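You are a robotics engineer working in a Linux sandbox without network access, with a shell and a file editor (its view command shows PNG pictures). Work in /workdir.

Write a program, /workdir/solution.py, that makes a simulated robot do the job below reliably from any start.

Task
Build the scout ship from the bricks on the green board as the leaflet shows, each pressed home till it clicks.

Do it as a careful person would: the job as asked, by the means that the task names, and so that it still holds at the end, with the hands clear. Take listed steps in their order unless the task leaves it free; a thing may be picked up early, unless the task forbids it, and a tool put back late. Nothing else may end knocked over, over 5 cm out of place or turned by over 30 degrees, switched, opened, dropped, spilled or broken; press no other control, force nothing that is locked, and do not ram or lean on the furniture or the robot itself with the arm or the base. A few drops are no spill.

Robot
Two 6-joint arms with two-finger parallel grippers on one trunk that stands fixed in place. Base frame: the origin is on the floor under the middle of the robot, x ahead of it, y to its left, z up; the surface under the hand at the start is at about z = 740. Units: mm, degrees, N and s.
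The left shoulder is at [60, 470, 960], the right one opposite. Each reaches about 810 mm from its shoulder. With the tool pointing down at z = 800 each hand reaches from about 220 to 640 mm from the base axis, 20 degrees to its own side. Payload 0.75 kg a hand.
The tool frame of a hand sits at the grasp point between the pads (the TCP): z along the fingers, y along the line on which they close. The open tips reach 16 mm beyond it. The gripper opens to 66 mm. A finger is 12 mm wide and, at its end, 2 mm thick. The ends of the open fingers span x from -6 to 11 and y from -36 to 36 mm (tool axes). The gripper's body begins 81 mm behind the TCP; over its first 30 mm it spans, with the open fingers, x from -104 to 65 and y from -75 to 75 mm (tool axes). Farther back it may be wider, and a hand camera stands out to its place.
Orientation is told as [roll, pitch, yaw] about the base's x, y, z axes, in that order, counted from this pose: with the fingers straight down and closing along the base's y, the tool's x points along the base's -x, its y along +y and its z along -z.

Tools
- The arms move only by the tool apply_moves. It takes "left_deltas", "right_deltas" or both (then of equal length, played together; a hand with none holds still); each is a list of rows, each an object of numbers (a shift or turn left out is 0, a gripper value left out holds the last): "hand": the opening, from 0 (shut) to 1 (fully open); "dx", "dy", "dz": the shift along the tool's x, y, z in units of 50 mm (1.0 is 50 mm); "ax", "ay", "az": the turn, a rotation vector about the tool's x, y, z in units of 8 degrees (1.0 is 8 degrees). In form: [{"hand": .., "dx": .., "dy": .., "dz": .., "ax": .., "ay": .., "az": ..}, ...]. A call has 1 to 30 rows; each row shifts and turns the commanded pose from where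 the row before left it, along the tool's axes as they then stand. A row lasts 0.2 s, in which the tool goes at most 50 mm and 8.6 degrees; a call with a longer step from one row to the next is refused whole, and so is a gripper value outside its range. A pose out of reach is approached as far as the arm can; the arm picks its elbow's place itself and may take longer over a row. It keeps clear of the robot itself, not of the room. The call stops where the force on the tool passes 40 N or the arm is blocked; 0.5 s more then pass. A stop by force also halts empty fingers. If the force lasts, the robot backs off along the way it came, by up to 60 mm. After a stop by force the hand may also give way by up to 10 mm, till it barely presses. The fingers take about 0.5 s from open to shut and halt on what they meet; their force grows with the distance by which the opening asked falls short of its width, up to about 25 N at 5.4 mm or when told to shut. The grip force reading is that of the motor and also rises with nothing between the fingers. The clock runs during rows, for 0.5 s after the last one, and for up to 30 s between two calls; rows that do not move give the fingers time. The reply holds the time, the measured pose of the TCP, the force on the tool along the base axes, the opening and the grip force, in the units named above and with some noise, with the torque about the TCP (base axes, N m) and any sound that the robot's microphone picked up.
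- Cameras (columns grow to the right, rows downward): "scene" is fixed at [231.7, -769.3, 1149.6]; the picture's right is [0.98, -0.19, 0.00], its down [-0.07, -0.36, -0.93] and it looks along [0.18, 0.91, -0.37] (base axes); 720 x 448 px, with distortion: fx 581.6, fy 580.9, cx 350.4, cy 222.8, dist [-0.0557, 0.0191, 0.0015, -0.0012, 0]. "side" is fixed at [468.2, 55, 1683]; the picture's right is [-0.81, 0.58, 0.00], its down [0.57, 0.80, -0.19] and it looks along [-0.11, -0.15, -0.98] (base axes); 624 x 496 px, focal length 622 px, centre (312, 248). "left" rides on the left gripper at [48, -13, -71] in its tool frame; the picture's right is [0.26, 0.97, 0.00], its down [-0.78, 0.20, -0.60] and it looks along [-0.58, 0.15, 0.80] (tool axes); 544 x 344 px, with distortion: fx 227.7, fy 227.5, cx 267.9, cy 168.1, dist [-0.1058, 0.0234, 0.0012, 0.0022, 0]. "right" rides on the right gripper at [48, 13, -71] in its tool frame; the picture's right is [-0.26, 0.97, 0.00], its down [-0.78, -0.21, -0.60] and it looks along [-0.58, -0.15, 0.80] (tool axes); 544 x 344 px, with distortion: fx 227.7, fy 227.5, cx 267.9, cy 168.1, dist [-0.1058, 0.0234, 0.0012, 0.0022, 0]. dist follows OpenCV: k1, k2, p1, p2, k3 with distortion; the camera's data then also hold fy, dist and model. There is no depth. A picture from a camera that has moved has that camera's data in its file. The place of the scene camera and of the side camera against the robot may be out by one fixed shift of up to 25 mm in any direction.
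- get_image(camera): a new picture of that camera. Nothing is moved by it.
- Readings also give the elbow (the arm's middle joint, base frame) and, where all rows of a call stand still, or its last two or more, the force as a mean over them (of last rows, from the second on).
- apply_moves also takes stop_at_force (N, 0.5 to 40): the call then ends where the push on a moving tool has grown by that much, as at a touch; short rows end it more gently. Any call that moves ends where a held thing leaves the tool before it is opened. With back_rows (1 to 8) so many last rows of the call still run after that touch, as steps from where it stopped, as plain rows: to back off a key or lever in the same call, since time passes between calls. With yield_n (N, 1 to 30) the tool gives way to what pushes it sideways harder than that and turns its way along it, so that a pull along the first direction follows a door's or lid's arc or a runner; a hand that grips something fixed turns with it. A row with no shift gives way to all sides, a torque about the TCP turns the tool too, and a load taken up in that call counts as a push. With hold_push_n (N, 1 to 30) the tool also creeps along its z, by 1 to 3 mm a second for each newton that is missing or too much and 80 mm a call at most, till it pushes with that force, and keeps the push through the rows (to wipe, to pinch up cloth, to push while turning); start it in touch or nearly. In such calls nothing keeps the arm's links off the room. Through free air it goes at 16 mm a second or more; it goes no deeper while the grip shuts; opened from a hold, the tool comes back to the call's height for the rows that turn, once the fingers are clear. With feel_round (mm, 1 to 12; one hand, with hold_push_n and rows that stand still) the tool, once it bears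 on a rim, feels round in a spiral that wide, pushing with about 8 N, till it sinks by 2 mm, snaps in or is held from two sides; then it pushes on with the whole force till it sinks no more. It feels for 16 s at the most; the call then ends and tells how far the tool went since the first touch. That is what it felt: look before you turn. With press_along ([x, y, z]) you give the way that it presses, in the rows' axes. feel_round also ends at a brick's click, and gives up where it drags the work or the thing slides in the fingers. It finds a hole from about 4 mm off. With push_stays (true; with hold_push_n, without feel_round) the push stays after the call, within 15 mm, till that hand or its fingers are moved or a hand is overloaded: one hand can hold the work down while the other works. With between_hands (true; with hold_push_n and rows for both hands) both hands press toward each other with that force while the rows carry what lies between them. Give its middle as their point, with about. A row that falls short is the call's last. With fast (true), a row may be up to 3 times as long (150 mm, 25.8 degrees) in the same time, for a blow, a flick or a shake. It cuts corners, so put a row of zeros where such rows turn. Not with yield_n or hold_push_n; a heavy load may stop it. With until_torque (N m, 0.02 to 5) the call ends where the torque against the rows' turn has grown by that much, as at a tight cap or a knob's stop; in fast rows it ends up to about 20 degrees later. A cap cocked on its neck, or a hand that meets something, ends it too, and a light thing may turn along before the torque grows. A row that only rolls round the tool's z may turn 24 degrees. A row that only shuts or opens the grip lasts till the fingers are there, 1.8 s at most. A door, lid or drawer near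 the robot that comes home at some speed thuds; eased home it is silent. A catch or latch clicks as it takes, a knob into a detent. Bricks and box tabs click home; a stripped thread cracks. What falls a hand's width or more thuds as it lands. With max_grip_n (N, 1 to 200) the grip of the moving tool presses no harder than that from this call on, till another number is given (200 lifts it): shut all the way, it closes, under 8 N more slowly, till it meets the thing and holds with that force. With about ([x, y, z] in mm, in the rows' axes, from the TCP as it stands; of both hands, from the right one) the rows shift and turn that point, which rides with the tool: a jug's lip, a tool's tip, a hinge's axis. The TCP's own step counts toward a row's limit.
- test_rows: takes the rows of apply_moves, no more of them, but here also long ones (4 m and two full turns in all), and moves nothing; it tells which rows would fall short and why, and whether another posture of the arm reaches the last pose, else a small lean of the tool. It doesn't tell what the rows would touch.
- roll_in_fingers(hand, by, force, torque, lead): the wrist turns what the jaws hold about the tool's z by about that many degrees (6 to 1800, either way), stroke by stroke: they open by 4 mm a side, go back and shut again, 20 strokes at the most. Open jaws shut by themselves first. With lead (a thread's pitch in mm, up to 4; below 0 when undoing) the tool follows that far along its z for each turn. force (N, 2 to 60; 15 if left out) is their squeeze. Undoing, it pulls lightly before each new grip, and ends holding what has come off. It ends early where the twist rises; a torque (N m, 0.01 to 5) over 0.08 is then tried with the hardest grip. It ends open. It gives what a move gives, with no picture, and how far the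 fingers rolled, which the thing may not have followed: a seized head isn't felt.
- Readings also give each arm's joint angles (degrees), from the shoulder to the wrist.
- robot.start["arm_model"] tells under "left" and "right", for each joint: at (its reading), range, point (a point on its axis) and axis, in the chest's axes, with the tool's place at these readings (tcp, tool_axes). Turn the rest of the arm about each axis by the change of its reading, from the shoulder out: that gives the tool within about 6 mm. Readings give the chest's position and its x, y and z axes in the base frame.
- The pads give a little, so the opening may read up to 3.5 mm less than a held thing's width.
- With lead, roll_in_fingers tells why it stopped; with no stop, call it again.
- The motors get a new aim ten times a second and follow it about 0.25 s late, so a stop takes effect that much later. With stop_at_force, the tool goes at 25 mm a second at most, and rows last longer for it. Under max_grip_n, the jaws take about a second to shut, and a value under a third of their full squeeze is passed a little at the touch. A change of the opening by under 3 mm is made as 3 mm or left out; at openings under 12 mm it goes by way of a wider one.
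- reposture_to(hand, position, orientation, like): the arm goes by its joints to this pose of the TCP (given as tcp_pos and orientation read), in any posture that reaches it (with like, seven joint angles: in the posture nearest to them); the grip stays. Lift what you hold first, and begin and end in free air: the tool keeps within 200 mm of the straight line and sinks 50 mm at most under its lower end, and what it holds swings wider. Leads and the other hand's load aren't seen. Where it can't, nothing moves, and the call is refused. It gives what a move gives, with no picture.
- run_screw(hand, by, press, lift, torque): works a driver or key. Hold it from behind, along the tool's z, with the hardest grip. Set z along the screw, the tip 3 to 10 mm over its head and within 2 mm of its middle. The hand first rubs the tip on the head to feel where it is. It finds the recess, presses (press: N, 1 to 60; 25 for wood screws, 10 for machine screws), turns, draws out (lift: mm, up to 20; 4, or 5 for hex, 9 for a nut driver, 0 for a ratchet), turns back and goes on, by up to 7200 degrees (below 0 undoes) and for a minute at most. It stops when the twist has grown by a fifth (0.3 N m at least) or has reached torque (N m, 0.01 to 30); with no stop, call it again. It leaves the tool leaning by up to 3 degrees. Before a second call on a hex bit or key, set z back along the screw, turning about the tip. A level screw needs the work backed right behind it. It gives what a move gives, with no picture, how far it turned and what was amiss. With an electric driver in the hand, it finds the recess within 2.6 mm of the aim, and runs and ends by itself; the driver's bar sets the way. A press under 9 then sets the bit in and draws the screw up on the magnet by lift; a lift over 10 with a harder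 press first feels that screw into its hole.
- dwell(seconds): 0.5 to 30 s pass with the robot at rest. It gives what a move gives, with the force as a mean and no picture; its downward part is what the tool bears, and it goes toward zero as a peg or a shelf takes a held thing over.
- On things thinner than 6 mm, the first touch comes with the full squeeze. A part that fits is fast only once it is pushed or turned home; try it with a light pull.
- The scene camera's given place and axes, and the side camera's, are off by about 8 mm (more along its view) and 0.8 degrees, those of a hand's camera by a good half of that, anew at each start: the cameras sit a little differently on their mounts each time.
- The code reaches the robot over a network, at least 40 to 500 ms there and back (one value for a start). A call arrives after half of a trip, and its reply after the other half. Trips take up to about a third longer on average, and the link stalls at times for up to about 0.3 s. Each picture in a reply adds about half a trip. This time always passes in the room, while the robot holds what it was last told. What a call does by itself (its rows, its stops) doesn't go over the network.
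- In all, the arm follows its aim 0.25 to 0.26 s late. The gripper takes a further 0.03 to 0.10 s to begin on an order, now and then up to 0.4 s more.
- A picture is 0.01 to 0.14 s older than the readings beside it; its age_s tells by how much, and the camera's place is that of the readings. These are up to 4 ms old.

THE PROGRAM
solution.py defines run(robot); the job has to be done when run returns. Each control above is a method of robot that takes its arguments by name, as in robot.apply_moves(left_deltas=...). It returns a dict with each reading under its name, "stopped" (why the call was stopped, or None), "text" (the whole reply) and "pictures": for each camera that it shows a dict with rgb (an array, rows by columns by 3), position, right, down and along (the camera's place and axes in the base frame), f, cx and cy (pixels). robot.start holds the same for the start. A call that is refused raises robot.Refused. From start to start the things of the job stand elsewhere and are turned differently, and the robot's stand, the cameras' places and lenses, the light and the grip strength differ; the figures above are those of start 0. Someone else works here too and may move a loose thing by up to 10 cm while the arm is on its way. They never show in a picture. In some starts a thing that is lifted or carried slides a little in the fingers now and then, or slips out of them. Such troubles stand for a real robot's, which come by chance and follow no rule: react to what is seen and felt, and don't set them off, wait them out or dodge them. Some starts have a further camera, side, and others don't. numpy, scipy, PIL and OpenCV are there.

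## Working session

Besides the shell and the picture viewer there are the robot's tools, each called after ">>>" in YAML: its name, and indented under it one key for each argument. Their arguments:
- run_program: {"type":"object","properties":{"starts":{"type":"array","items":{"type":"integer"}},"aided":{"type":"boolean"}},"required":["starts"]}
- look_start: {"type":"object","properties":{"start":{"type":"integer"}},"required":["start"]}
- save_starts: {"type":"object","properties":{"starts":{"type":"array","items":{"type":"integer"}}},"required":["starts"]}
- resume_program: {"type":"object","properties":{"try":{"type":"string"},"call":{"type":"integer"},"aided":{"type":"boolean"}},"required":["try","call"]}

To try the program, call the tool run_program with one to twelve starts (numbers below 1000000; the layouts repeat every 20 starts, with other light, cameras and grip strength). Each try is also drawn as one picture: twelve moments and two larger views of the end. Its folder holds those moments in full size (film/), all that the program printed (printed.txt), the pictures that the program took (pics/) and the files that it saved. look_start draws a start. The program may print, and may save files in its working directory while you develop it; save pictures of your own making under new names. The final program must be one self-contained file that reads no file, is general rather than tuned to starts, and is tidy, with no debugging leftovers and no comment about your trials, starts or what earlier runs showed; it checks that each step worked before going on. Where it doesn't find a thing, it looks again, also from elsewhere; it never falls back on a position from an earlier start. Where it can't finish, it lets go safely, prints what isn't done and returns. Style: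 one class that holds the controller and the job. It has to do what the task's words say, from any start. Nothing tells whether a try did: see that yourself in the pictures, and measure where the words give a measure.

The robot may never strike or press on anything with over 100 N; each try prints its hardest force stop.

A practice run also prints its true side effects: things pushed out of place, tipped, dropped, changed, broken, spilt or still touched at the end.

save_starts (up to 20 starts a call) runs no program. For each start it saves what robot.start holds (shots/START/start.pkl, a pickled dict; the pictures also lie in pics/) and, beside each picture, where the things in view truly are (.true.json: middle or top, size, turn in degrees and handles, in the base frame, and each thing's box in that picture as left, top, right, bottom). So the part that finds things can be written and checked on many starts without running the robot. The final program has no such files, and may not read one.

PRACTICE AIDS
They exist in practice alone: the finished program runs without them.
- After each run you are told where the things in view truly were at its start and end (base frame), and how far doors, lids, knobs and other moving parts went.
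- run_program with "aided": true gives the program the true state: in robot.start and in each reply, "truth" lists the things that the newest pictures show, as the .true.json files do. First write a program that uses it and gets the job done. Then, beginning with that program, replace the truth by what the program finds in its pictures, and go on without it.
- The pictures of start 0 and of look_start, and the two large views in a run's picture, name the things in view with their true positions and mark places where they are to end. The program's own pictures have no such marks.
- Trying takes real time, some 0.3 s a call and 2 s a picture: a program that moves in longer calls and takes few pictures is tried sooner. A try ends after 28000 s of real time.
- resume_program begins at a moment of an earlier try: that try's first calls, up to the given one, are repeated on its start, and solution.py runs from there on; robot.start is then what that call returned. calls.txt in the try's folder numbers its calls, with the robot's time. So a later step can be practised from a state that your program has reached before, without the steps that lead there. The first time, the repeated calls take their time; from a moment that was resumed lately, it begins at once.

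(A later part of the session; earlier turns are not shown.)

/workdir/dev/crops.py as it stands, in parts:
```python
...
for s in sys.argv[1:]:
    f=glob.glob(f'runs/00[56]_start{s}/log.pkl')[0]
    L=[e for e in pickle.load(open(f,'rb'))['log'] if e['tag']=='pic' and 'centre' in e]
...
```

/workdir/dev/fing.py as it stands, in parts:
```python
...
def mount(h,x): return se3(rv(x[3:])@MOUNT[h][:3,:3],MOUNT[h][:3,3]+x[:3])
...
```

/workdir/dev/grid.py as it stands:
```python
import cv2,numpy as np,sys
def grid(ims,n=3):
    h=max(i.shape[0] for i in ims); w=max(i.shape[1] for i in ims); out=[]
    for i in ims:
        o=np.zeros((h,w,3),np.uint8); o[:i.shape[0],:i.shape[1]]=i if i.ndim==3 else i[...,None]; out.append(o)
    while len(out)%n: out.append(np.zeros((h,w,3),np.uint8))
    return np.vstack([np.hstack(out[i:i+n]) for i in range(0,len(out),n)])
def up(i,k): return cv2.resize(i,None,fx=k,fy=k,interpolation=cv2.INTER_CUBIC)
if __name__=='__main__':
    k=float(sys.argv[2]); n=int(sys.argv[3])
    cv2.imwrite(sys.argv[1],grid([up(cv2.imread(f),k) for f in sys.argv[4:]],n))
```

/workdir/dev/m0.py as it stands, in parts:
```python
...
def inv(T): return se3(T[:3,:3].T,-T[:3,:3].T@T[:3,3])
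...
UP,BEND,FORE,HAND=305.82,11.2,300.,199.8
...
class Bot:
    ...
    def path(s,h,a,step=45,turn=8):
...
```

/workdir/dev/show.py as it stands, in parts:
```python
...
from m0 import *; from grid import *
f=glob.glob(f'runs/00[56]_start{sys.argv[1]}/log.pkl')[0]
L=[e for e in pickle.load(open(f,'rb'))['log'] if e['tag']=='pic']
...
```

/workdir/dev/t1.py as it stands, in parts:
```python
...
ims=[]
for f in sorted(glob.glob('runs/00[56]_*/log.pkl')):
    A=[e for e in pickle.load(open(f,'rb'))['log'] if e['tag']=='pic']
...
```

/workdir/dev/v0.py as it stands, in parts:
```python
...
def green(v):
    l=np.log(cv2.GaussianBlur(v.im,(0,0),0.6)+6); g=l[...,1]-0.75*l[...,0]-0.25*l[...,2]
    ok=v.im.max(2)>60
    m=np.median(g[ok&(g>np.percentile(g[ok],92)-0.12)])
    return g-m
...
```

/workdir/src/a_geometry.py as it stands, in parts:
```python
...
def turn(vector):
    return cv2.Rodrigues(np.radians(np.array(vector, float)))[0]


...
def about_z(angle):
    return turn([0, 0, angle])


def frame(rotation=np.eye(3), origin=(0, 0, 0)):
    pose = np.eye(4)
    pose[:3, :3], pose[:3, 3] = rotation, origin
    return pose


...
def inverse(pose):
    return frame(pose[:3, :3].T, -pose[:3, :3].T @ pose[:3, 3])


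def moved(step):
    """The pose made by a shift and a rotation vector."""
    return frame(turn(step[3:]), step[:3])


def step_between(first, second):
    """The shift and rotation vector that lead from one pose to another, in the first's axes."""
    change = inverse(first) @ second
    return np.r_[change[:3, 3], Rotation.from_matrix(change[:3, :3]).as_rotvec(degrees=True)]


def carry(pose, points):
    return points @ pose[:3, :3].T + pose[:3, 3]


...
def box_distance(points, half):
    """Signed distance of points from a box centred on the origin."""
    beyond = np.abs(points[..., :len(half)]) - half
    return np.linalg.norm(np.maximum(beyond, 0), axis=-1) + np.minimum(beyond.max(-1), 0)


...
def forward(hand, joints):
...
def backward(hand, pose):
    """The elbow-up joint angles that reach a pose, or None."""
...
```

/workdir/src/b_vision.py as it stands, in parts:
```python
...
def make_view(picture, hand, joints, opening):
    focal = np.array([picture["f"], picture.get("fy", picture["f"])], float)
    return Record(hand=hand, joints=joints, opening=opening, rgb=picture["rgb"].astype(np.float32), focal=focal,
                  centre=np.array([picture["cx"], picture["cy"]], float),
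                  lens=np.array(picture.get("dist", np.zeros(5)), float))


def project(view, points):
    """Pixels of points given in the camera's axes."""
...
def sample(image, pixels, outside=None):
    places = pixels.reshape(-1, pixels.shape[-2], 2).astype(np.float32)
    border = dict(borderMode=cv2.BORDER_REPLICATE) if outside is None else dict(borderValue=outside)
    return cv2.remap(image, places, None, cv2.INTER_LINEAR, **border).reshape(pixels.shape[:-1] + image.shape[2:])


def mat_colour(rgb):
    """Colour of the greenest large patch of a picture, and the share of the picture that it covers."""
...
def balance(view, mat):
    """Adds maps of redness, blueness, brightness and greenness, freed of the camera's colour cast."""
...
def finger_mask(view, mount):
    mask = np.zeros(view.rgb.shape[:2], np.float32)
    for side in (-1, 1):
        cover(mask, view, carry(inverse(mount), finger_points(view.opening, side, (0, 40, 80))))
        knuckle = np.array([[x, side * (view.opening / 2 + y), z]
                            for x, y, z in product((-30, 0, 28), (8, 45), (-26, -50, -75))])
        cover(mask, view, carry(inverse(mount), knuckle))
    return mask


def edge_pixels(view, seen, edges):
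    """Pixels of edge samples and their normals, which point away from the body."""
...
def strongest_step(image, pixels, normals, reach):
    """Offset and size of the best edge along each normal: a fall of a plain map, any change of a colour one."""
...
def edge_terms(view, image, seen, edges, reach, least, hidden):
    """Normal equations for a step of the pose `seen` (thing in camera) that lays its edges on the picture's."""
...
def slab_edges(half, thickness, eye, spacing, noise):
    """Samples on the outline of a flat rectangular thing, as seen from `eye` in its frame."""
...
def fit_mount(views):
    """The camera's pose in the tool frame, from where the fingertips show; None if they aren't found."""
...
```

View /workdir/view/a.png

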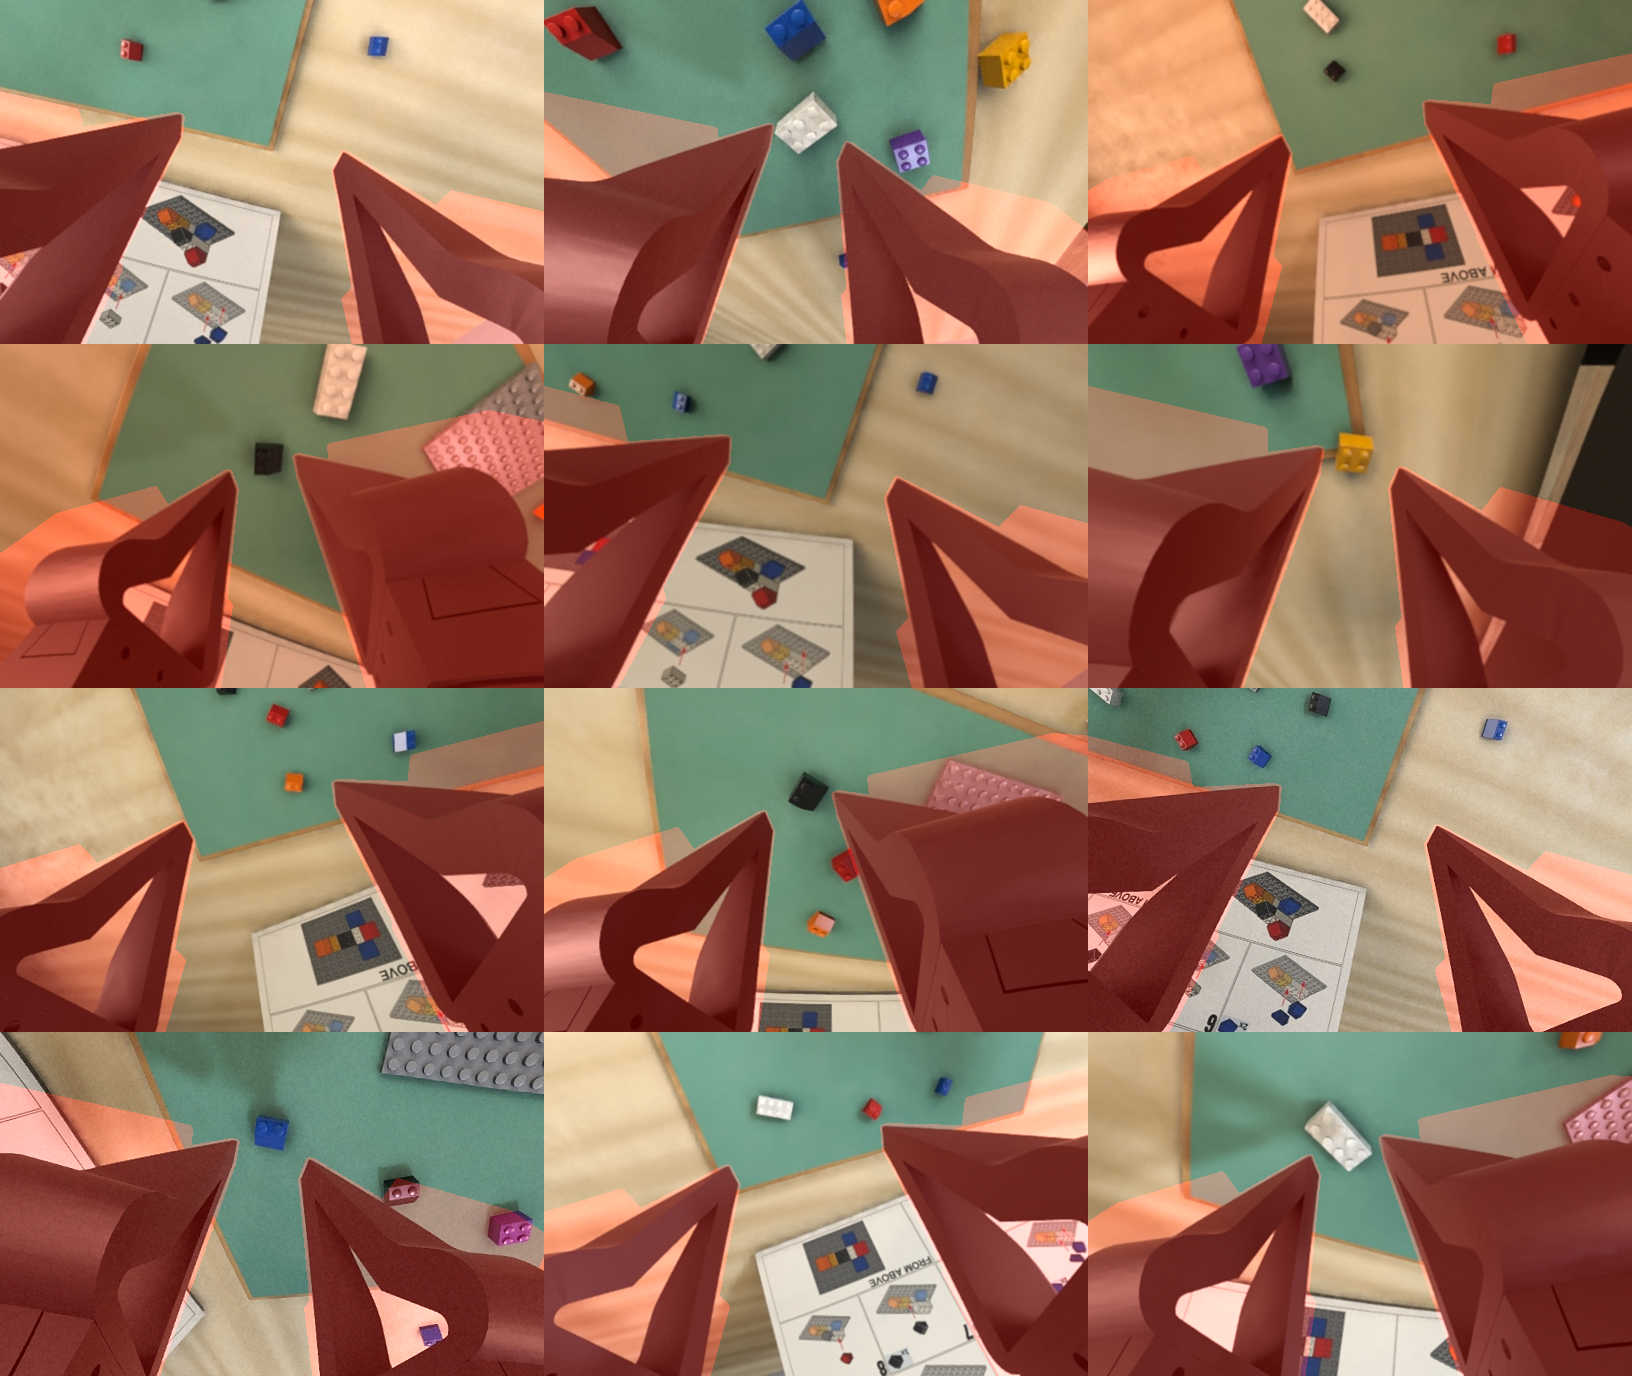

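```bash
cd /workdir; sed -i 's/product((-30, 0, 28), (8, 45), (-26, -50, -75))/product((-30, 0, 22), (8, 38), (-32, -50, -75))/' src/b_vision.py
cat > src/c_belief.py <<'E'
# ---------------------------------------------------------------- where the hands, the board and the plate are

TABLE_TOP, BOARD_TOP, PLATE_THICKNESS = 740., 748., 3.2
BOARD_HALF, MAT_HALF, PLATE_HALF = np.array([200., 110.]), np.array([194., 104.]), np.array([39.9, 31.9])
# One Kalman filter holds, for each hand, its joint offsets, a fixed shift, the error of its camera
# mount and a drift that is forgotten as the arm moves; and x, y and heading of the board and the plate.
PART = {"left": slice(0, 21), "right": slice(21, 42), "board": slice(42, 45), "plate": slice(45, 48)}
DRIFT = np.repeat([.7, .3], 3)
LEVEL = {"board": BOARD_TOP, "plate": BOARD_TOP + PLATE_THICKNESS}


def new_belief():
    hand = np.r_[.7, .7, .7, 2.5, 1.5, 2.5, 3, 3, 3, .4, .4, .4, .3, .3, .3, DRIFT]
    return Record(mean=np.zeros(48), spread=np.diag(np.r_[hand, hand, np.ones(6)] ** 2), mount=dict(MOUNT),
                  known=set(), last={})


def tool_pose(mean, hand, joints):
    """Where the tool truly is when the motors read these angles."""
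    errors = mean[PART[hand]]
    pose = forward(hand, joints + errors[:6])
    return frame(turn(errors[18:]) @ pose[:3, :3], pose[:3, 3] + errors[6:9] + errors[15:18])


def joints_for(mean, hand, pose):
    """The motor angles that truly bring the tool to a pose, or None."""
    errors = mean[PART[hand]]
    joints = backward(hand, frame(turn(-errors[18:]) @ pose[:3, :3], pose[:3, 3] - errors[6:9] - errors[15:18]))
    return None if joints is None else joints - errors[:6]


def camera_pose(belief, view, mean=None):
    mean = belief.mean if mean is None else mean
    return tool_pose(mean, view.hand, view.joints) @ belief.mount[view.hand] @ moved(mean[PART[view.hand]][9:15])


def slab_pose(mean, name):
    x, y, heading = mean[PART[name]]
    return frame(about_z(heading), (x, y, LEVEL[name]))


def set_slab(belief, name, place, spread):
    part = PART[name]
    belief.mean[part] = place
    belief.spread[part, :] = belief.spread[:, part] = 0
    belief.spread[part, part] = np.diag(np.square(spread))
    belief.known.add(name)


def age(belief, view):
    """Lets the belief loosen by how far the hand has gone since its last picture."""
    now = forward(view.hand, view.joints)
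    step = step_between(belief.last.get(view.hand, now), now)
    belief.last[view.hand] = now
    keep = np.exp(-(np.linalg.norm(step[:3]) + np.linalg.norm(step[3:]) + 2) / 250)
    drift = np.arange(48)[PART[view.hand]][15:]
    belief.mean[drift] *= keep
    belief.spread[drift, :] *= keep
    belief.spread[:, drift] *= keep
    belief.spread[drift, drift] += (1 - keep ** 2) * DRIFT ** 2
    for name, creep in (("board", [.1, .1, .02]), ("plate", [.2, .2, .2])):
        belief.spread[PART[name], PART[name]] += np.diag(np.square(creep))


def absorb(belief, view, names, reaches):
    """Corrects the belief by the outlines of the named slabs; returns how well each of them fits."""
    def seen(mean, name):
        return inverse(camera_pose(belief, view, mean)) @ slab_pose(mean, name)

    mean, sureness = belief.mean.copy(), np.linalg.inv(belief.spread)
    lever, fits = {}, {}
    for name in names:
        lever[name] = np.zeros((6, 48))
        for i in np.r_[PART[view.hand], PART[name]]:
            lever[name][:, i] = step_between(seen(mean, name), seen(mean + .01 * np.eye(48)[i], name)) / .01
    for reach in reaches:
        matrix, vector = sureness.copy(), sureness @ (belief.mean - mean)
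        for name in names:
            pose = seen(mean, name)
            eye = inverse(pose)[:3, 3]
            if name == "board":
                edges, image = slab_edges(MAT_HALF, 0, eye, 5, 2.), view.green
            else:
                edges, image = slab_edges(PLATE_HALF, PLATE_THICKNESS, eye, 2, 1.), -view.green
            fits[name] = edge_terms(view, image, pose, edges, reach, .07, view.hidden)
            matrix += lever[name].T @ fits[name].matrix @ lever[name]
            vector += lever[name].T @ fits[name].vector
        mean += np.linalg.solve(matrix, vector)
    belief.mean, belief.spread = mean, np.linalg.inv(matrix)
    return fits


def ground_grid(centre, half, cell, level):
    xs, ys = (np.arange(-h, h + .1, cell) + c for c, h in zip(centre, half))
    return np.stack(np.broadcast_arrays(xs[None, :], ys[:, None], level), -1)


def on_ground(belief, view, image, grid):
    """A picture's map laid out on points of the table, and where the picture shows these."""
    points = carry(inverse(camera_pose(belief, view)), grid)
    pixels = project(view, points)
    shown = (sample(view.hidden, pixels, 1) < .1) & (points[..., 2] > .55 * np.linalg.norm(points, axis=-1))
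    return sample(image, pixels) * shown, shown


def best_rectangle(votes, grid, half, band):
    """Score, x, y and heading of the rectangle that holds the most votes and has the fewest around it."""
    cell = grid[0, 1, 0] - grid[0, 0, 0]
    size = cell * np.ceil((np.hypot(*half) + band) / cell)
    patch, found = ground_grid((0, 0), (size, size), cell, 0.), []
    for heading in range(0, 180, 3):
        distance = box_distance(patch @ about_z(heading), half)
        kernel = ((distance < 0) * 2. - (distance < band)).astype(np.float32)
        score = cv2.filter2D(votes.astype(np.float32), -1, kernel, borderType=cv2.BORDER_CONSTANT)
        at = np.unravel_index(score.argmax(), score.shape)
        found.append((score[at] / (distance < 0).sum(), *grid[at][:2], heading))
    return max(found)


def greenness(view):
    """+1 on the mat, -1 off it."""
    return np.clip((view.green - .15) / .06, -1, 1)


def find_board(belief, views):
    grid = ground_grid((420, 0), (400, 650), 5, BOARD_TOP)
    maps = [on_ground(belief, view, np.maximum(greenness(view), -.7), grid) for view in views]
    votes = sum(m for m, _ in maps) / np.maximum(sum(shown for _, shown in maps), 1)
    score, x, y, heading = best_rectangle(votes, grid, MAT_HALF, 30)
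    far_side = about_z(heading)[:2, 1] @ [x, y] > 0
    return score, (x, y, heading if far_side else heading - 180)


def find_plate(belief, views):
    board = slab_pose(belief.mean, "board")
    grid = ground_grid(board[:2, 3], (250, 250), 2.5, LEVEL["plate"])
    maps = []
    for view in views:
        grey = (np.hypot(view.red, view.blue - .02) < .15) & (view.bright > -.8)
        maps.append(on_ground(belief, view, (grey * 2. - 1).astype(np.float32), grid))
    votes = sum(m for m, _ in maps) / np.maximum(sum(shown for _, shown in maps), 1)
    votes[carry(inverse(board), grid)[..., 1] > BOARD_HALF[1]] = 0
    score, *place = best_rectangle(votes, grid, PLATE_HALF, 8)
    return score, place

E
cat > dev/ld.py <<'E'
import sys,glob,pickle,time; sys.path.insert(0,'dev')
from grid import *
for n in sorted(glob.glob('src/[a-d]_*.py')): exec(compile(open(n).read(),n,'exec'))
np.set_printoptions(precision=2,suppress=True,linewidth=220)
def replay(f,verbose=False):
    D=pickle.load(open(f,'rb')); A=[e for e in D['log'] if e['tag']=='pic']; B=new_belief(); V=[]
    for e in A: v=make_view(e['pic'],e['h'],e['q'],e['w']); v.e=e; V.append(v)
    for h in HANDS:
        W=[v for v in V if v.hand==h]; mat,share=mat_colour(W[0].rgb)
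        for v in W: balance(v,mat)
        B.mount[h]=fit_mount(W[:2])
        for v in W: v.hidden=finger_mask(v,B.mount[h])
    R=[v for v in V if v.hand=='right'][:5]
    s,p=find_board(B,R); set_slab(B,'board',p,(15,15,4))
    s2,p2=find_plate(B,R[2:]); set_slab(B,'plate',p2,(8,8,5))
    if verbose: print(f,s,np.array(p),s2,np.array(p2))
    n={h:0 for h in HANDS}
    for v in V:
        n[v.hand]+=1; age(B,v); before=camera_pose(B,v)
        ft=absorb(B,v,['board','plate'] if n[v.hand]>2 else ['board'],(25,16,10,6,4,3,2,2) if n[v.hand]<5 else(6,4,3,2,2))
        v.pose=camera_pose(B,v); v.mean=B.mean.copy(); v.mount=B.mount[v.hand]
        if verbose: print(v.hand[0],v.e['what'][:12],{k:(int(t.hits),int(t.free)) for k,t in ft.items()},step_between(before,v.pose),B.mean[42:],B.mean[PART[v.hand]][15:])
    return D,B,V
E
cat > dev/t2.py <<'E'
from ld import *
D,B,V=replay(glob.glob(f'runs/00[56]_start{sys.argv[1]}/log.pkl')[0],True)
print(B.mean[:21],B.mean[21:42])
ims=[]
for v in V[:6]+V[20:23]:
    im=v.rgb[...,::-1].astype(np.uint8).copy()
    for name,half,th in(('board',MAT_HALF,0),('plate',PLATE_HALF,3.2)):
        seen=inverse(v.pose)@slab_pose(v.mean,name)
        for u in edge_pixels(v,seen,slab_edges(half,th,inverse(seen)[:3,3],5,1))[0]: cv2.circle(im,tuple(np.round(u).astype(int)),1,(0,0,255),-1)
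    ims.append(im)
cv2.imwrite('view/a.png',grid(ims,3))
E
time python3 dev/t2.py 6
```

```text
runs/006_start6/log.pkl 0.9243265368872743 [425. -40. -90.] 1.3568039033812729 [375. -55.  93.]
r survey {'board': (78, 78)} [ 0.62  0.37  3.12 -2.05 -0.89 -0.25] [431.34 -53.19 -89.04 375.   -55.    93.  ] [-0.01  0.03 -0.02 -0.03 -0.04 -0.01]
r survey {'board': (77, 77)} [-0.61 -1.62  2.4  -0.38 -3.06  0.99] [430.43 -61.59 -90.51 375.   -55.    93.  ] [-0.05 -0.06  0.01 -0.16 -0.04 -0.06]
r plate {'board': (94, 95), 'plate': (128, 128)} [ 2.08 -4.43 -2.   -0.9  -0.13 -0.11] [428.45 -59.83 -90.39 378.88 -61.41  90.79] [ 0.01 -0.03 -0.36 -0.27 -0.31 -0.06]
r plate {'board': (84, 85), 'plate': (123, 123)} [ 0.58  0.    0.48  0.21 -0.27 -0.09] [428.96 -61.32 -90.5  379.34 -62.07  90.83] [-0.18  0.24 -0.62 -0.29 -0.16  0.03]
r plate {'board': (70, 74), 'plate': (130, 130)} [-0.06  0.13  0.5  -0.13  0.08  0.08] [429.17 -60.88 -90.57 379.49 -61.86  90.86] [-0.04 -0.11 -0.47 -0.23 -0.15  0.04]
r red two-by-t {'board': (67, 67), 'plate': (0, 0)} [ 0.5   0.36 -0.87 -0.09 -0.28 -0.06] [428.73 -61.19 -90.62 379.13 -61.82  90.77] [ 0.16 -0.03  0.36 -0.17  0.08 -0.02]
r red two-by-t {'board': (46, 46), 'plate': (0, 0)} [-0.01  0.12 -0.03 -0.03 -0.   -0.04] [428.71 -61.18 -90.62 379.12 -61.82  90.77] [ 0.19 -0.04  0.33 -0.13  0.04  0.  ]
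r red two-by-t {'board': (33, 33), 'plate': (0, 0)} [-0.03  0.    0.    0.03  0.01 -0.01] [428.73 -61.15 -90.62 379.13 -61.82  90.78] [ 0.15 -0.05  0.3  -0.13  0.05  0.01]
r white two-by {'board': (62, 62), 'plate': (52, 52)} [ 0.07 -0.27  0.16 -0.06  0.11 -0.03] [428.84 -61.4  -90.56 379.36 -61.88  90.87] [ 0.06  0.04 -0.01 -0.07 -0.03  0.03]
r white two-by {'board': (118, 119), 'plate': (78, 78)} [ 0.08 -0.04  0.23  0.14 -0.13 -0.16] [428.77 -61.9  -90.53 379.48 -62.04  90.9 ] [-0.02  0.03 -0.27 -0.19  0.03  0.04]
r white two-by {'board': (87, 91), 'plate': (34, 34)} [0.13 0.24 0.07 0.06 0.   0.02] [428.65 -61.95 -90.5  379.47 -62.14  90.82] [ 0.06  0.13 -0.23 -0.17  0.07  0.02]
r blue two-by- {'board': (69, 70), 'plate': (43, 44)} [ 0.65  0.05  0.27 -0.24 -0.19 -0.16] [428.46 -62.04 -90.39 379.03 -62.2   90.84] [ 0.41 -0.19 -0.04 -0.27  0.16 -0.07]
r blue two-by- {'board': (50, 50), 'plate': (0, 0)} [-0.05  0.13 -0.04 -0.04 -0.01  0.02] [428.44 -62.04 -90.39 379.01 -62.22  90.84] [ 0.38 -0.15  0.09 -0.17  0.08 -0.06]
r blue two-by- {'board': (37, 37), 'plate': (0, 0)} [ 0.01 -0.04  0.04  0.01  0.02  0.02] [428.46 -62.02 -90.39 379.02 -62.2   90.84] [ 0.33 -0.13  0.03 -0.15  0.08 -0.06]
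r white two-by {'board': (73, 83), 'plate': (98, 99)} [-0.32 -0.82  0.54 -0.16  0.05 -0.03] [428.41 -62.18 -90.38 379.65 -62.25  90.88] [-0.1  -0.11 -0.58 -0.13 -0.07  0.02]
r white two-by {'board': (111, 115), 'plate': (103, 104)} [ 0.37  0.05  0.26  0.19 -0.05 -0.05] [428.26 -62.41 -90.34 380.05 -62.34  91.06] [-0.24  0.08 -0.72 -0.21  0.02  0.  ]
r white two-by {'board': (64, 68), 'plate': (70, 70)} [-0.16  0.06 -0.02 -0.01  0.01 -0.05] [428.16 -62.45 -90.33 379.94 -62.36  91.17] [-0.09  0.05 -0.63 -0.21 -0.    0.03]
l survey {'board': (60, 60)} [-0.06 -0.25  0.76  0.02  0.84 -0.6 ] [428.66 -62.81 -90.4  380.43 -62.67  91.1 ] [-0.01  0.   -0.    0.01  0.    0.01]
l survey {'board': (86, 86)} [ 0.37  0.73 -1.42  0.59  0.4  -0.21] [427.   -62.04 -90.18 378.78 -62.06  91.32] [-0.02  0.03  0.    0.02  0.05 -0.01]
l plate {'board': (92, 92), 'plate': (130, 130)} [-0.53  0.37  0.89 -0.08  0.42  0.05] [426.95 -61.29 -90.2  378.19 -61.07  91.24] [ 0.02 -0.08 -0.18  0.13 -0.08  0.07]
l plate {'board': (92, 96), 'plate': (128, 128)} [-0.68  0.12  0.31 -0.06 -0.07  0.05] [427.42 -61.44 -90.25 378.47 -61.2   91.02] [-0.12 -0.27 -0.21  0.13 -0.03  0.06]
l plate {'board': (71, 83), 'plate': (127, 127)} [ 0.35 -0.02  0.77 -0.37 -0.09 -0.14] [427.42 -61.48 -90.24 378.42 -61.11  91.05] [-0.01  0.12 -0.31  0.17 -0.11  0.1 ]
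l orange two-b {'board': (91, 107), 'plate': (87, 87)} [ 0.05  0.03  0.14 -0.03  0.    0.05] [427.25 -61.48 -90.2  378.11 -61.14  91.08] [ 0.21  0.06 -0.2   0.1  -0.08  0.02]
l orange two-b {'board': (70, 72), 'plate': (50, 50)} [-0.13  0.05 -0.52 -0.07  0.09 -0.08] [427.37 -61.38 -90.23 378.07 -61.05  91.13] [ 0.04 -0.07  0.19  0.1  -0.07  0.1 ]
l orange two-b {'board': (55, 55), 'plate': (45, 45)} [ 0.02  0.01 -0.09  0.02  0.01  0.01] [427.3  -61.38 -90.21 378.02 -60.92  91.14] [ 0.03 -0.11  0.23  0.09 -0.06  0.09]
l black two-by {'board': (95, 108), 'plate': (22, 22)} [ 0.   -0.16  0.36 -0.15 -0.04  0.15] [427.37 -61.32 -90.23 378.05 -61.17  91.17] [ 0.1  -0.13 -0.05  0.02 -0.13 -0.05]
l black two-by {'board': (63, 64), 'plate': (2, 2)} [ 0.13  0.32 -0.03 -0.04  0.09  0.05] [427.27 -61.26 -90.21 377.92 -61.21  91.17] [ 0.18  0.17  0.14  0.08 -0.07 -0.03]
l black two-by {'board': (48, 48), 'plate': (0, 0)} [-0.01  0.06 -0.05  0.03  0.02  0.03] [427.27 -61.24 -90.22 377.9  -61.21  91.18] [ 0.16  0.17  0.16  0.08 -0.03 -0.04]
l blue two-by- {'board': (72, 72), 'plate': (0, 0)} [-0.54  0.58  0.12  0.02  0.02 -0.13] [427.19 -61.2  -90.21 377.88 -61.32  91.18] [ 0.11 -0.21  0.21 -0.   -0.01  0.04]
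l blue two-by- {'board': (19, 19), 'plate': (0, 1)} [ 0.34  0.32  0.06 -0.02 -0.01  0.05] [427.23 -61.26 -90.21 377.91 -61.31  91.18] [ 0.07  0.12  0.25  0.02 -0.    0.  ]
l blue two-by- {'board': (19, 19), 'plate': (0, 1)} [-0.03  0.02 -0.06  0.   -0.01 -0.04] [427.18 -61.26 -90.2  377.87 -61.33  91.19] [ 0.11  0.1   0.3   0.01 -0.03  0.02]
l yellow two-b {'board': (97, 97), 'plate': (0, 0)} [-0.04  0.02  0.06  0.19  0.06 -0.09] [427.1  -61.17 -90.2  377.81 -61.27  91.2 ] [0.   0.06 0.04 0.05 0.12 0.08]
l yellow two-b {'board': (15, 15), 'plate': (0, 0)} [ 0.03  0.13  0.07 -0.02  0.05 -0.02] [426.89 -61.19 -90.16 377.62 -61.29  91.24] [0.12 0.2  0.06 0.06 0.09 0.06]
l yellow two-b {'board': (19, 19), 'plate': (0, 0)} [-0.06 -0.01  0.   -0.    0.01 -0.01] [426.87 -61.19 -90.15 377.6  -61.3   91.24] [0.13 0.18 0.05 0.05 0.08 0.07]
[ 0.13  0.28 -0.38 -0.24  1.35 -1.37  0.56 -0.34  0.52 -0.09  0.28  0.18 -0.33 -0.11 -0.07  0.13  0.18  0.05  0.05  0.08  0.07] [ 1.12  0.14 -0.   -4.04  0.72  4.25 -0.99  2.08 -1.76  0.37  0.21  0.23 -0.3   0.06 -0.09 -0.16  0.09 -0.69 -0.22 -0.01  0.05]
real	0m2.916s
user	0m2.812s
sys	0m0.293s
```

View /workdir/view/a.png

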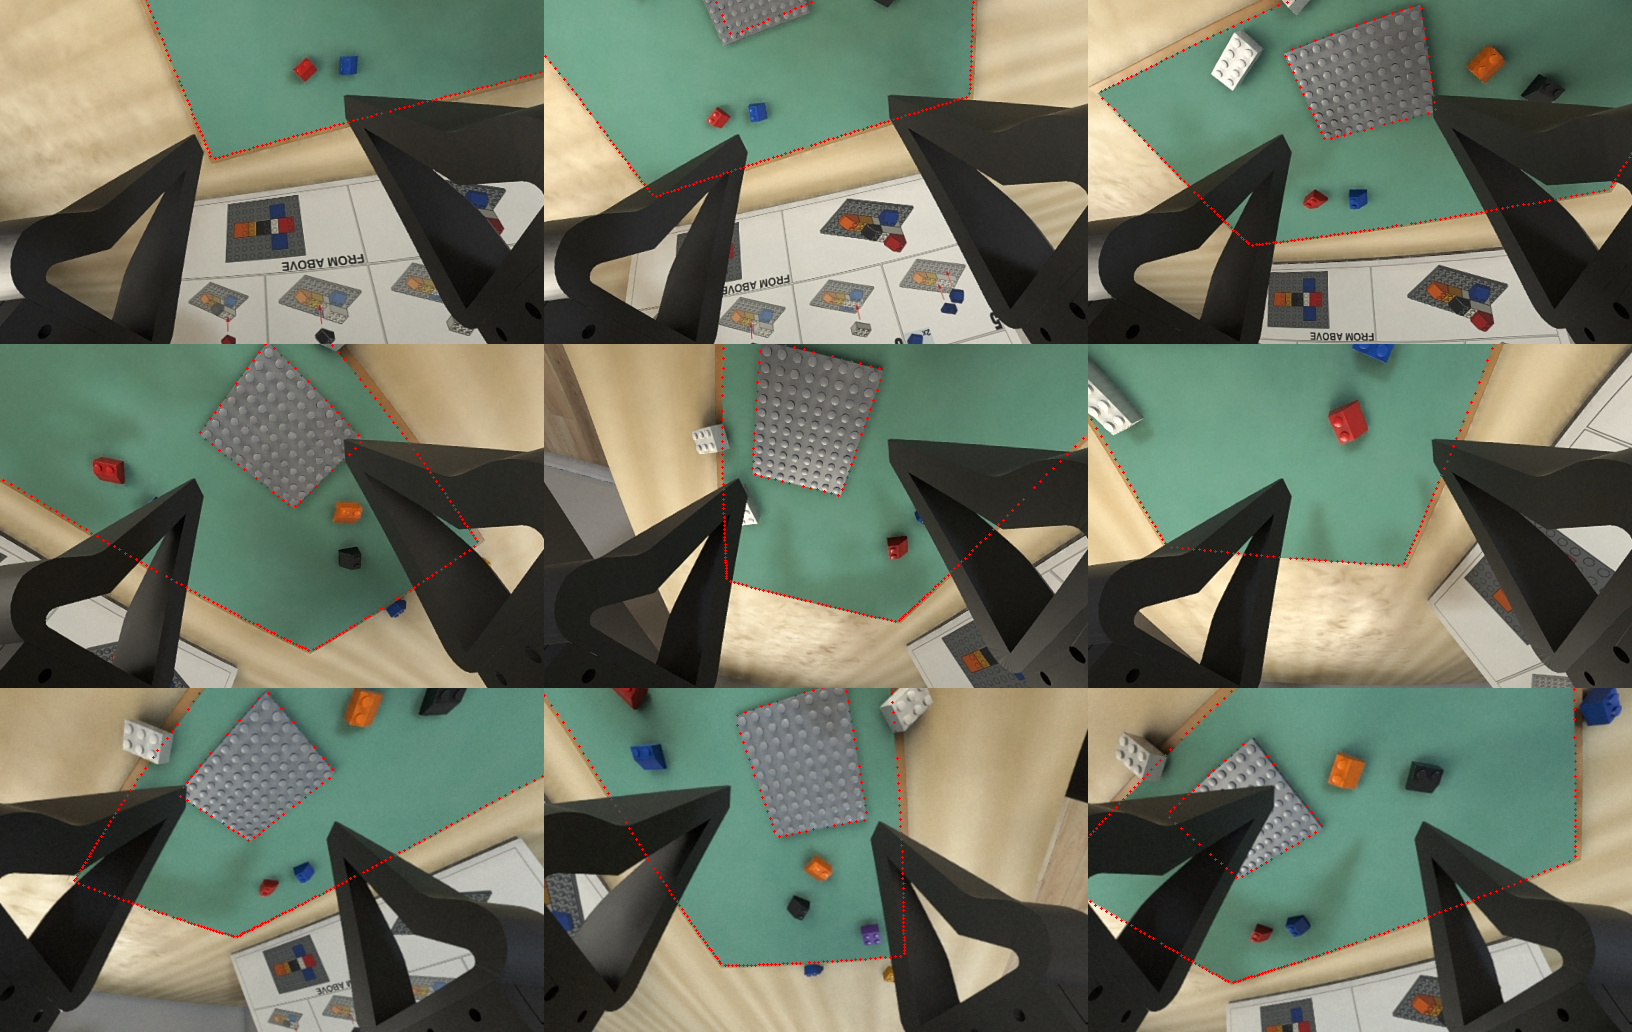

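```bash
cd /workdir; cat > dev/t3.py <<'E'
from ld import *
from scipy.optimize import least_squares
import copy
R=[]
for f in sorted(glob.glob('runs/00[56]_*/log.pkl')):
    D,B,V=replay(f)
    for h in HANDS:
        W=[v for v in V if v.hand==h and v.e['what']=='plate']; M=[]
        for v in W:
            m=[]
            for name,half,th,im in(('board',MAT_HALF,0,v.green),('plate',PLATE_HALF,3.2,-v.green)):
                seen=inverse(v.pose)@slab_pose(v.mean,name); E=slab_edges(half,th,inverse(seen)[:3,3],3,1)
                u,n=edge_pixels(v,seen,E); o,s=strongest_step(im,u,n,2); ok=(s>.1)&(abs(o)<1.5)&(sample(v.hidden,np.stack([u+3*n,u-3*n]),1).max(0)<.1)
                m.append((E.points[ok],E.outward[ok],(u+o[:,None]*n)[ok],n[ok]))
            M.append(m)
        b0=slab_pose(W[-1].mean,'board'); p0=slab_pose(W[-1].mean,'plate')
        def res(x):
            r=[]
            for i,(v,m) in enumerate(zip(W,M)):
                w=copy.copy(v); w.focal=v.focal*(1+x[0]/100); w.centre=v.centre+x[1:3]; w.lens=v.lens+[x[3]/100,0,0,0,0]
                C=inverse(v.pose@moved(x[13+6*i:19+6*i]))
                P,O,U,N=m[0]; r.append(((project(w,carry(C@b0,P+O*[x[4],x[5],0]))-U)*N).sum(1))
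                P,O,U,N=m[1]; r.append(((project(w,carry(C@p0@moved([x[10],x[11],0,0,0,x[12]]),P+O*[x[6],x[7],0]+UP*np.where(P[:,2:]<-1,x[8],x[9])))-U)*N).sum(1))
            return np.r_[np.concatenate(r)/.2,x[13:]/np.tile([1,1,1,.5,.5,.5],len(W)),x[4:10]/.5]
        o=least_squares(res,np.zeros(13+6*len(W)),loss='soft_l1'); sd=np.sqrt(np.diag(np.linalg.inv(o.jac.T@o.jac)))
        print(f[5:17],h[0],o.x[:10],round(np.std(o.fun)*.2,2)); R.append(o.x[:10])
print(sd[:10]); print(np.mean(R,0),np.std(R,0))
E
time python3 dev/t3.py
```

```text
005_start0/l l [-0.1  -0.87  0.14 -0.03 -0.07 -0.26  0.03 -0.08  3.41  1.16] 0.14
005_start0/l r [-0.35 -0.7   1.43 -0.21 -0.02 -0.05  0.42  0.07  0.19  0.44] 0.13
005_start1/l l [-0.06 -1.47  0.08 -0.04 -0.26 -0.16  0.29  0.1   2.4   0.51] 0.12
005_start1/l r [-0.1  -1.08  0.57 -0.09 -0.09 -0.1   0.25  0.06  0.48  0.44] 0.1
005_start2/l l [-0.21 -0.53 -0.43 -0.04  0.05 -0.05  0.04  0.13  2.    0.42] 0.14
005_start2/l r [-0.02 -0.8   0.27 -0.06 -0.14 -0.17  0.07  0.18  1.96  0.66] 0.11
006_start10/ l [-0.17 -1.04 -0.18 -0.12  0.08 -0.05 -0.06  0.08  2.21  1.13] 0.14
006_start10/ r [-0.02 -0.81 -1.05 -0.09 -0.07 -0.3   0.15  0.31  0.83  0.61] 0.14
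006_start14/ l [-0.73 -0.22 -1.71  0.   -0.11  0.33  0.   -0.08  2.01  1.34] 0.22
006_start14/ r [-0.1  -0.55 -0.86  0.02 -0.06 -0.09  0.2   0.13  1.87  0.17] 0.12
006_start16/ l [-0.06 -0.38  0.32 -0.   -0.19 -0.17  0.24  0.14  2.78  0.35] 0.16
006_start16/ r [ 0.15  0.65  0.47 -0.12  0.09 -0.15  0.01 -0.04  2.74  0.84] 0.13
006_start3/l l [-0.08 -0.37 -0.08 -0.04 -0.09 -0.05  0.19  0.14  3.01  0.27] 0.15
006_start3/l r [ 0.05 -0.17 -0.57 -0.06  0.15 -0.14  0.04 -0.08  2.53  0.92] 0.14
006_start4/l l [-0.2  -1.06 -0.5  -0.12  0.01 -0.19  0.08  0.01  2.71  0.98] 0.14
006_start4/l r [-0.12 -0.76 -0.47 -0.11  0.01 -0.13  0.23  0.07  2.31  0.87] 0.12
006_start5/l l [-0.07 -0.52 -0.58 -0.04 -0.05 -0.13  0.27  0.17  2.37  0.01] 0.13
006_start5/l r [ 0.05  0.2   0.09 -0.08  0.08 -0.16  0.12  0.05  2.35  0.42] 0.13
006_start6/l l [-0.01 -0.93 -0.09  0.01 -0.08 -0.19  0.22  0.04  2.72  0.47] 0.13
006_start6/l r [-0.05 -0.88 -0.08 -0.07  0.01 -0.04  0.2   0.05  1.82  0.32] 0.12
006_start7/l l [-0.21 -0.69 -0.92 -0.   -0.16 -0.1   0.15  0.09  2.23  0.51] 0.17
006_start7/l r [-0.03 -0.58 -0.26 -0.04  0.06 -0.12  0.11  0.02  2.79  0.48] 0.11
006_start8/l l [ 0.12 -1.01  0.83 -0.08 -0.1  -0.18  0.03 -0.03  2.85  0.91] 0.12
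006_start8/l r [-0.19 -0.37  0.01 -0.09  0.   -0.11  0.19  0.06  2.09  0.56] 0.13
[0.3  0.36 0.65 0.07 0.41 0.23 0.11 0.09 0.4  0.22]
[-0.11 -0.62 -0.15 -0.06 -0.04 -0.12  0.14  0.07  2.19  0.62] [0.17 0.44 0.65 0.05 0.1  0.11 0.11 0.09 0.75 0.33]
real	0m30.365s
user	0m34.787s
sys	0m0.716s
```

```bash
cd /workdir; cat > dev/t4.py <<'E'
from ld import *
ims=[]
for s in(1,2,7,8):
    D,B,V=replay(glob.glob(f'runs/00[56]_start{s}/log.pkl')[0])
    W=[v for v in V if v.e['what']=='plate' and v.hand=='right']; v=W[1]
    seen=inverse(v.pose)@slab_pose(v.mean,'plate'); c=project(v,carry(seen,np.array([[x,y,0] for x in(-40,40) for y in(-32,32)])))
    u=c[c[:,1].argmin()]; x0,y0=int(max(u[0]-60,0)),int(max(u[1]-10,0))
    a=v.rgb[y0:y0+80,x0:x0+120,::-1].astype(np.uint8); g=np.clip((v.green[y0:y0+80,x0:x0+120]+.1)*550,0,255).astype(np.uint8); b=np.clip((v.bright[y0:y0+80,x0:x0+120]+.7)*200,0,255).astype(np.uint8)
    ims+=[up(a,4.4),up(g,4.4),up(b,4.4)]
cv2.imwrite('view/a.png',grid(ims,3))
E
python3 dev/t4.py
```

```text
(no output)
```

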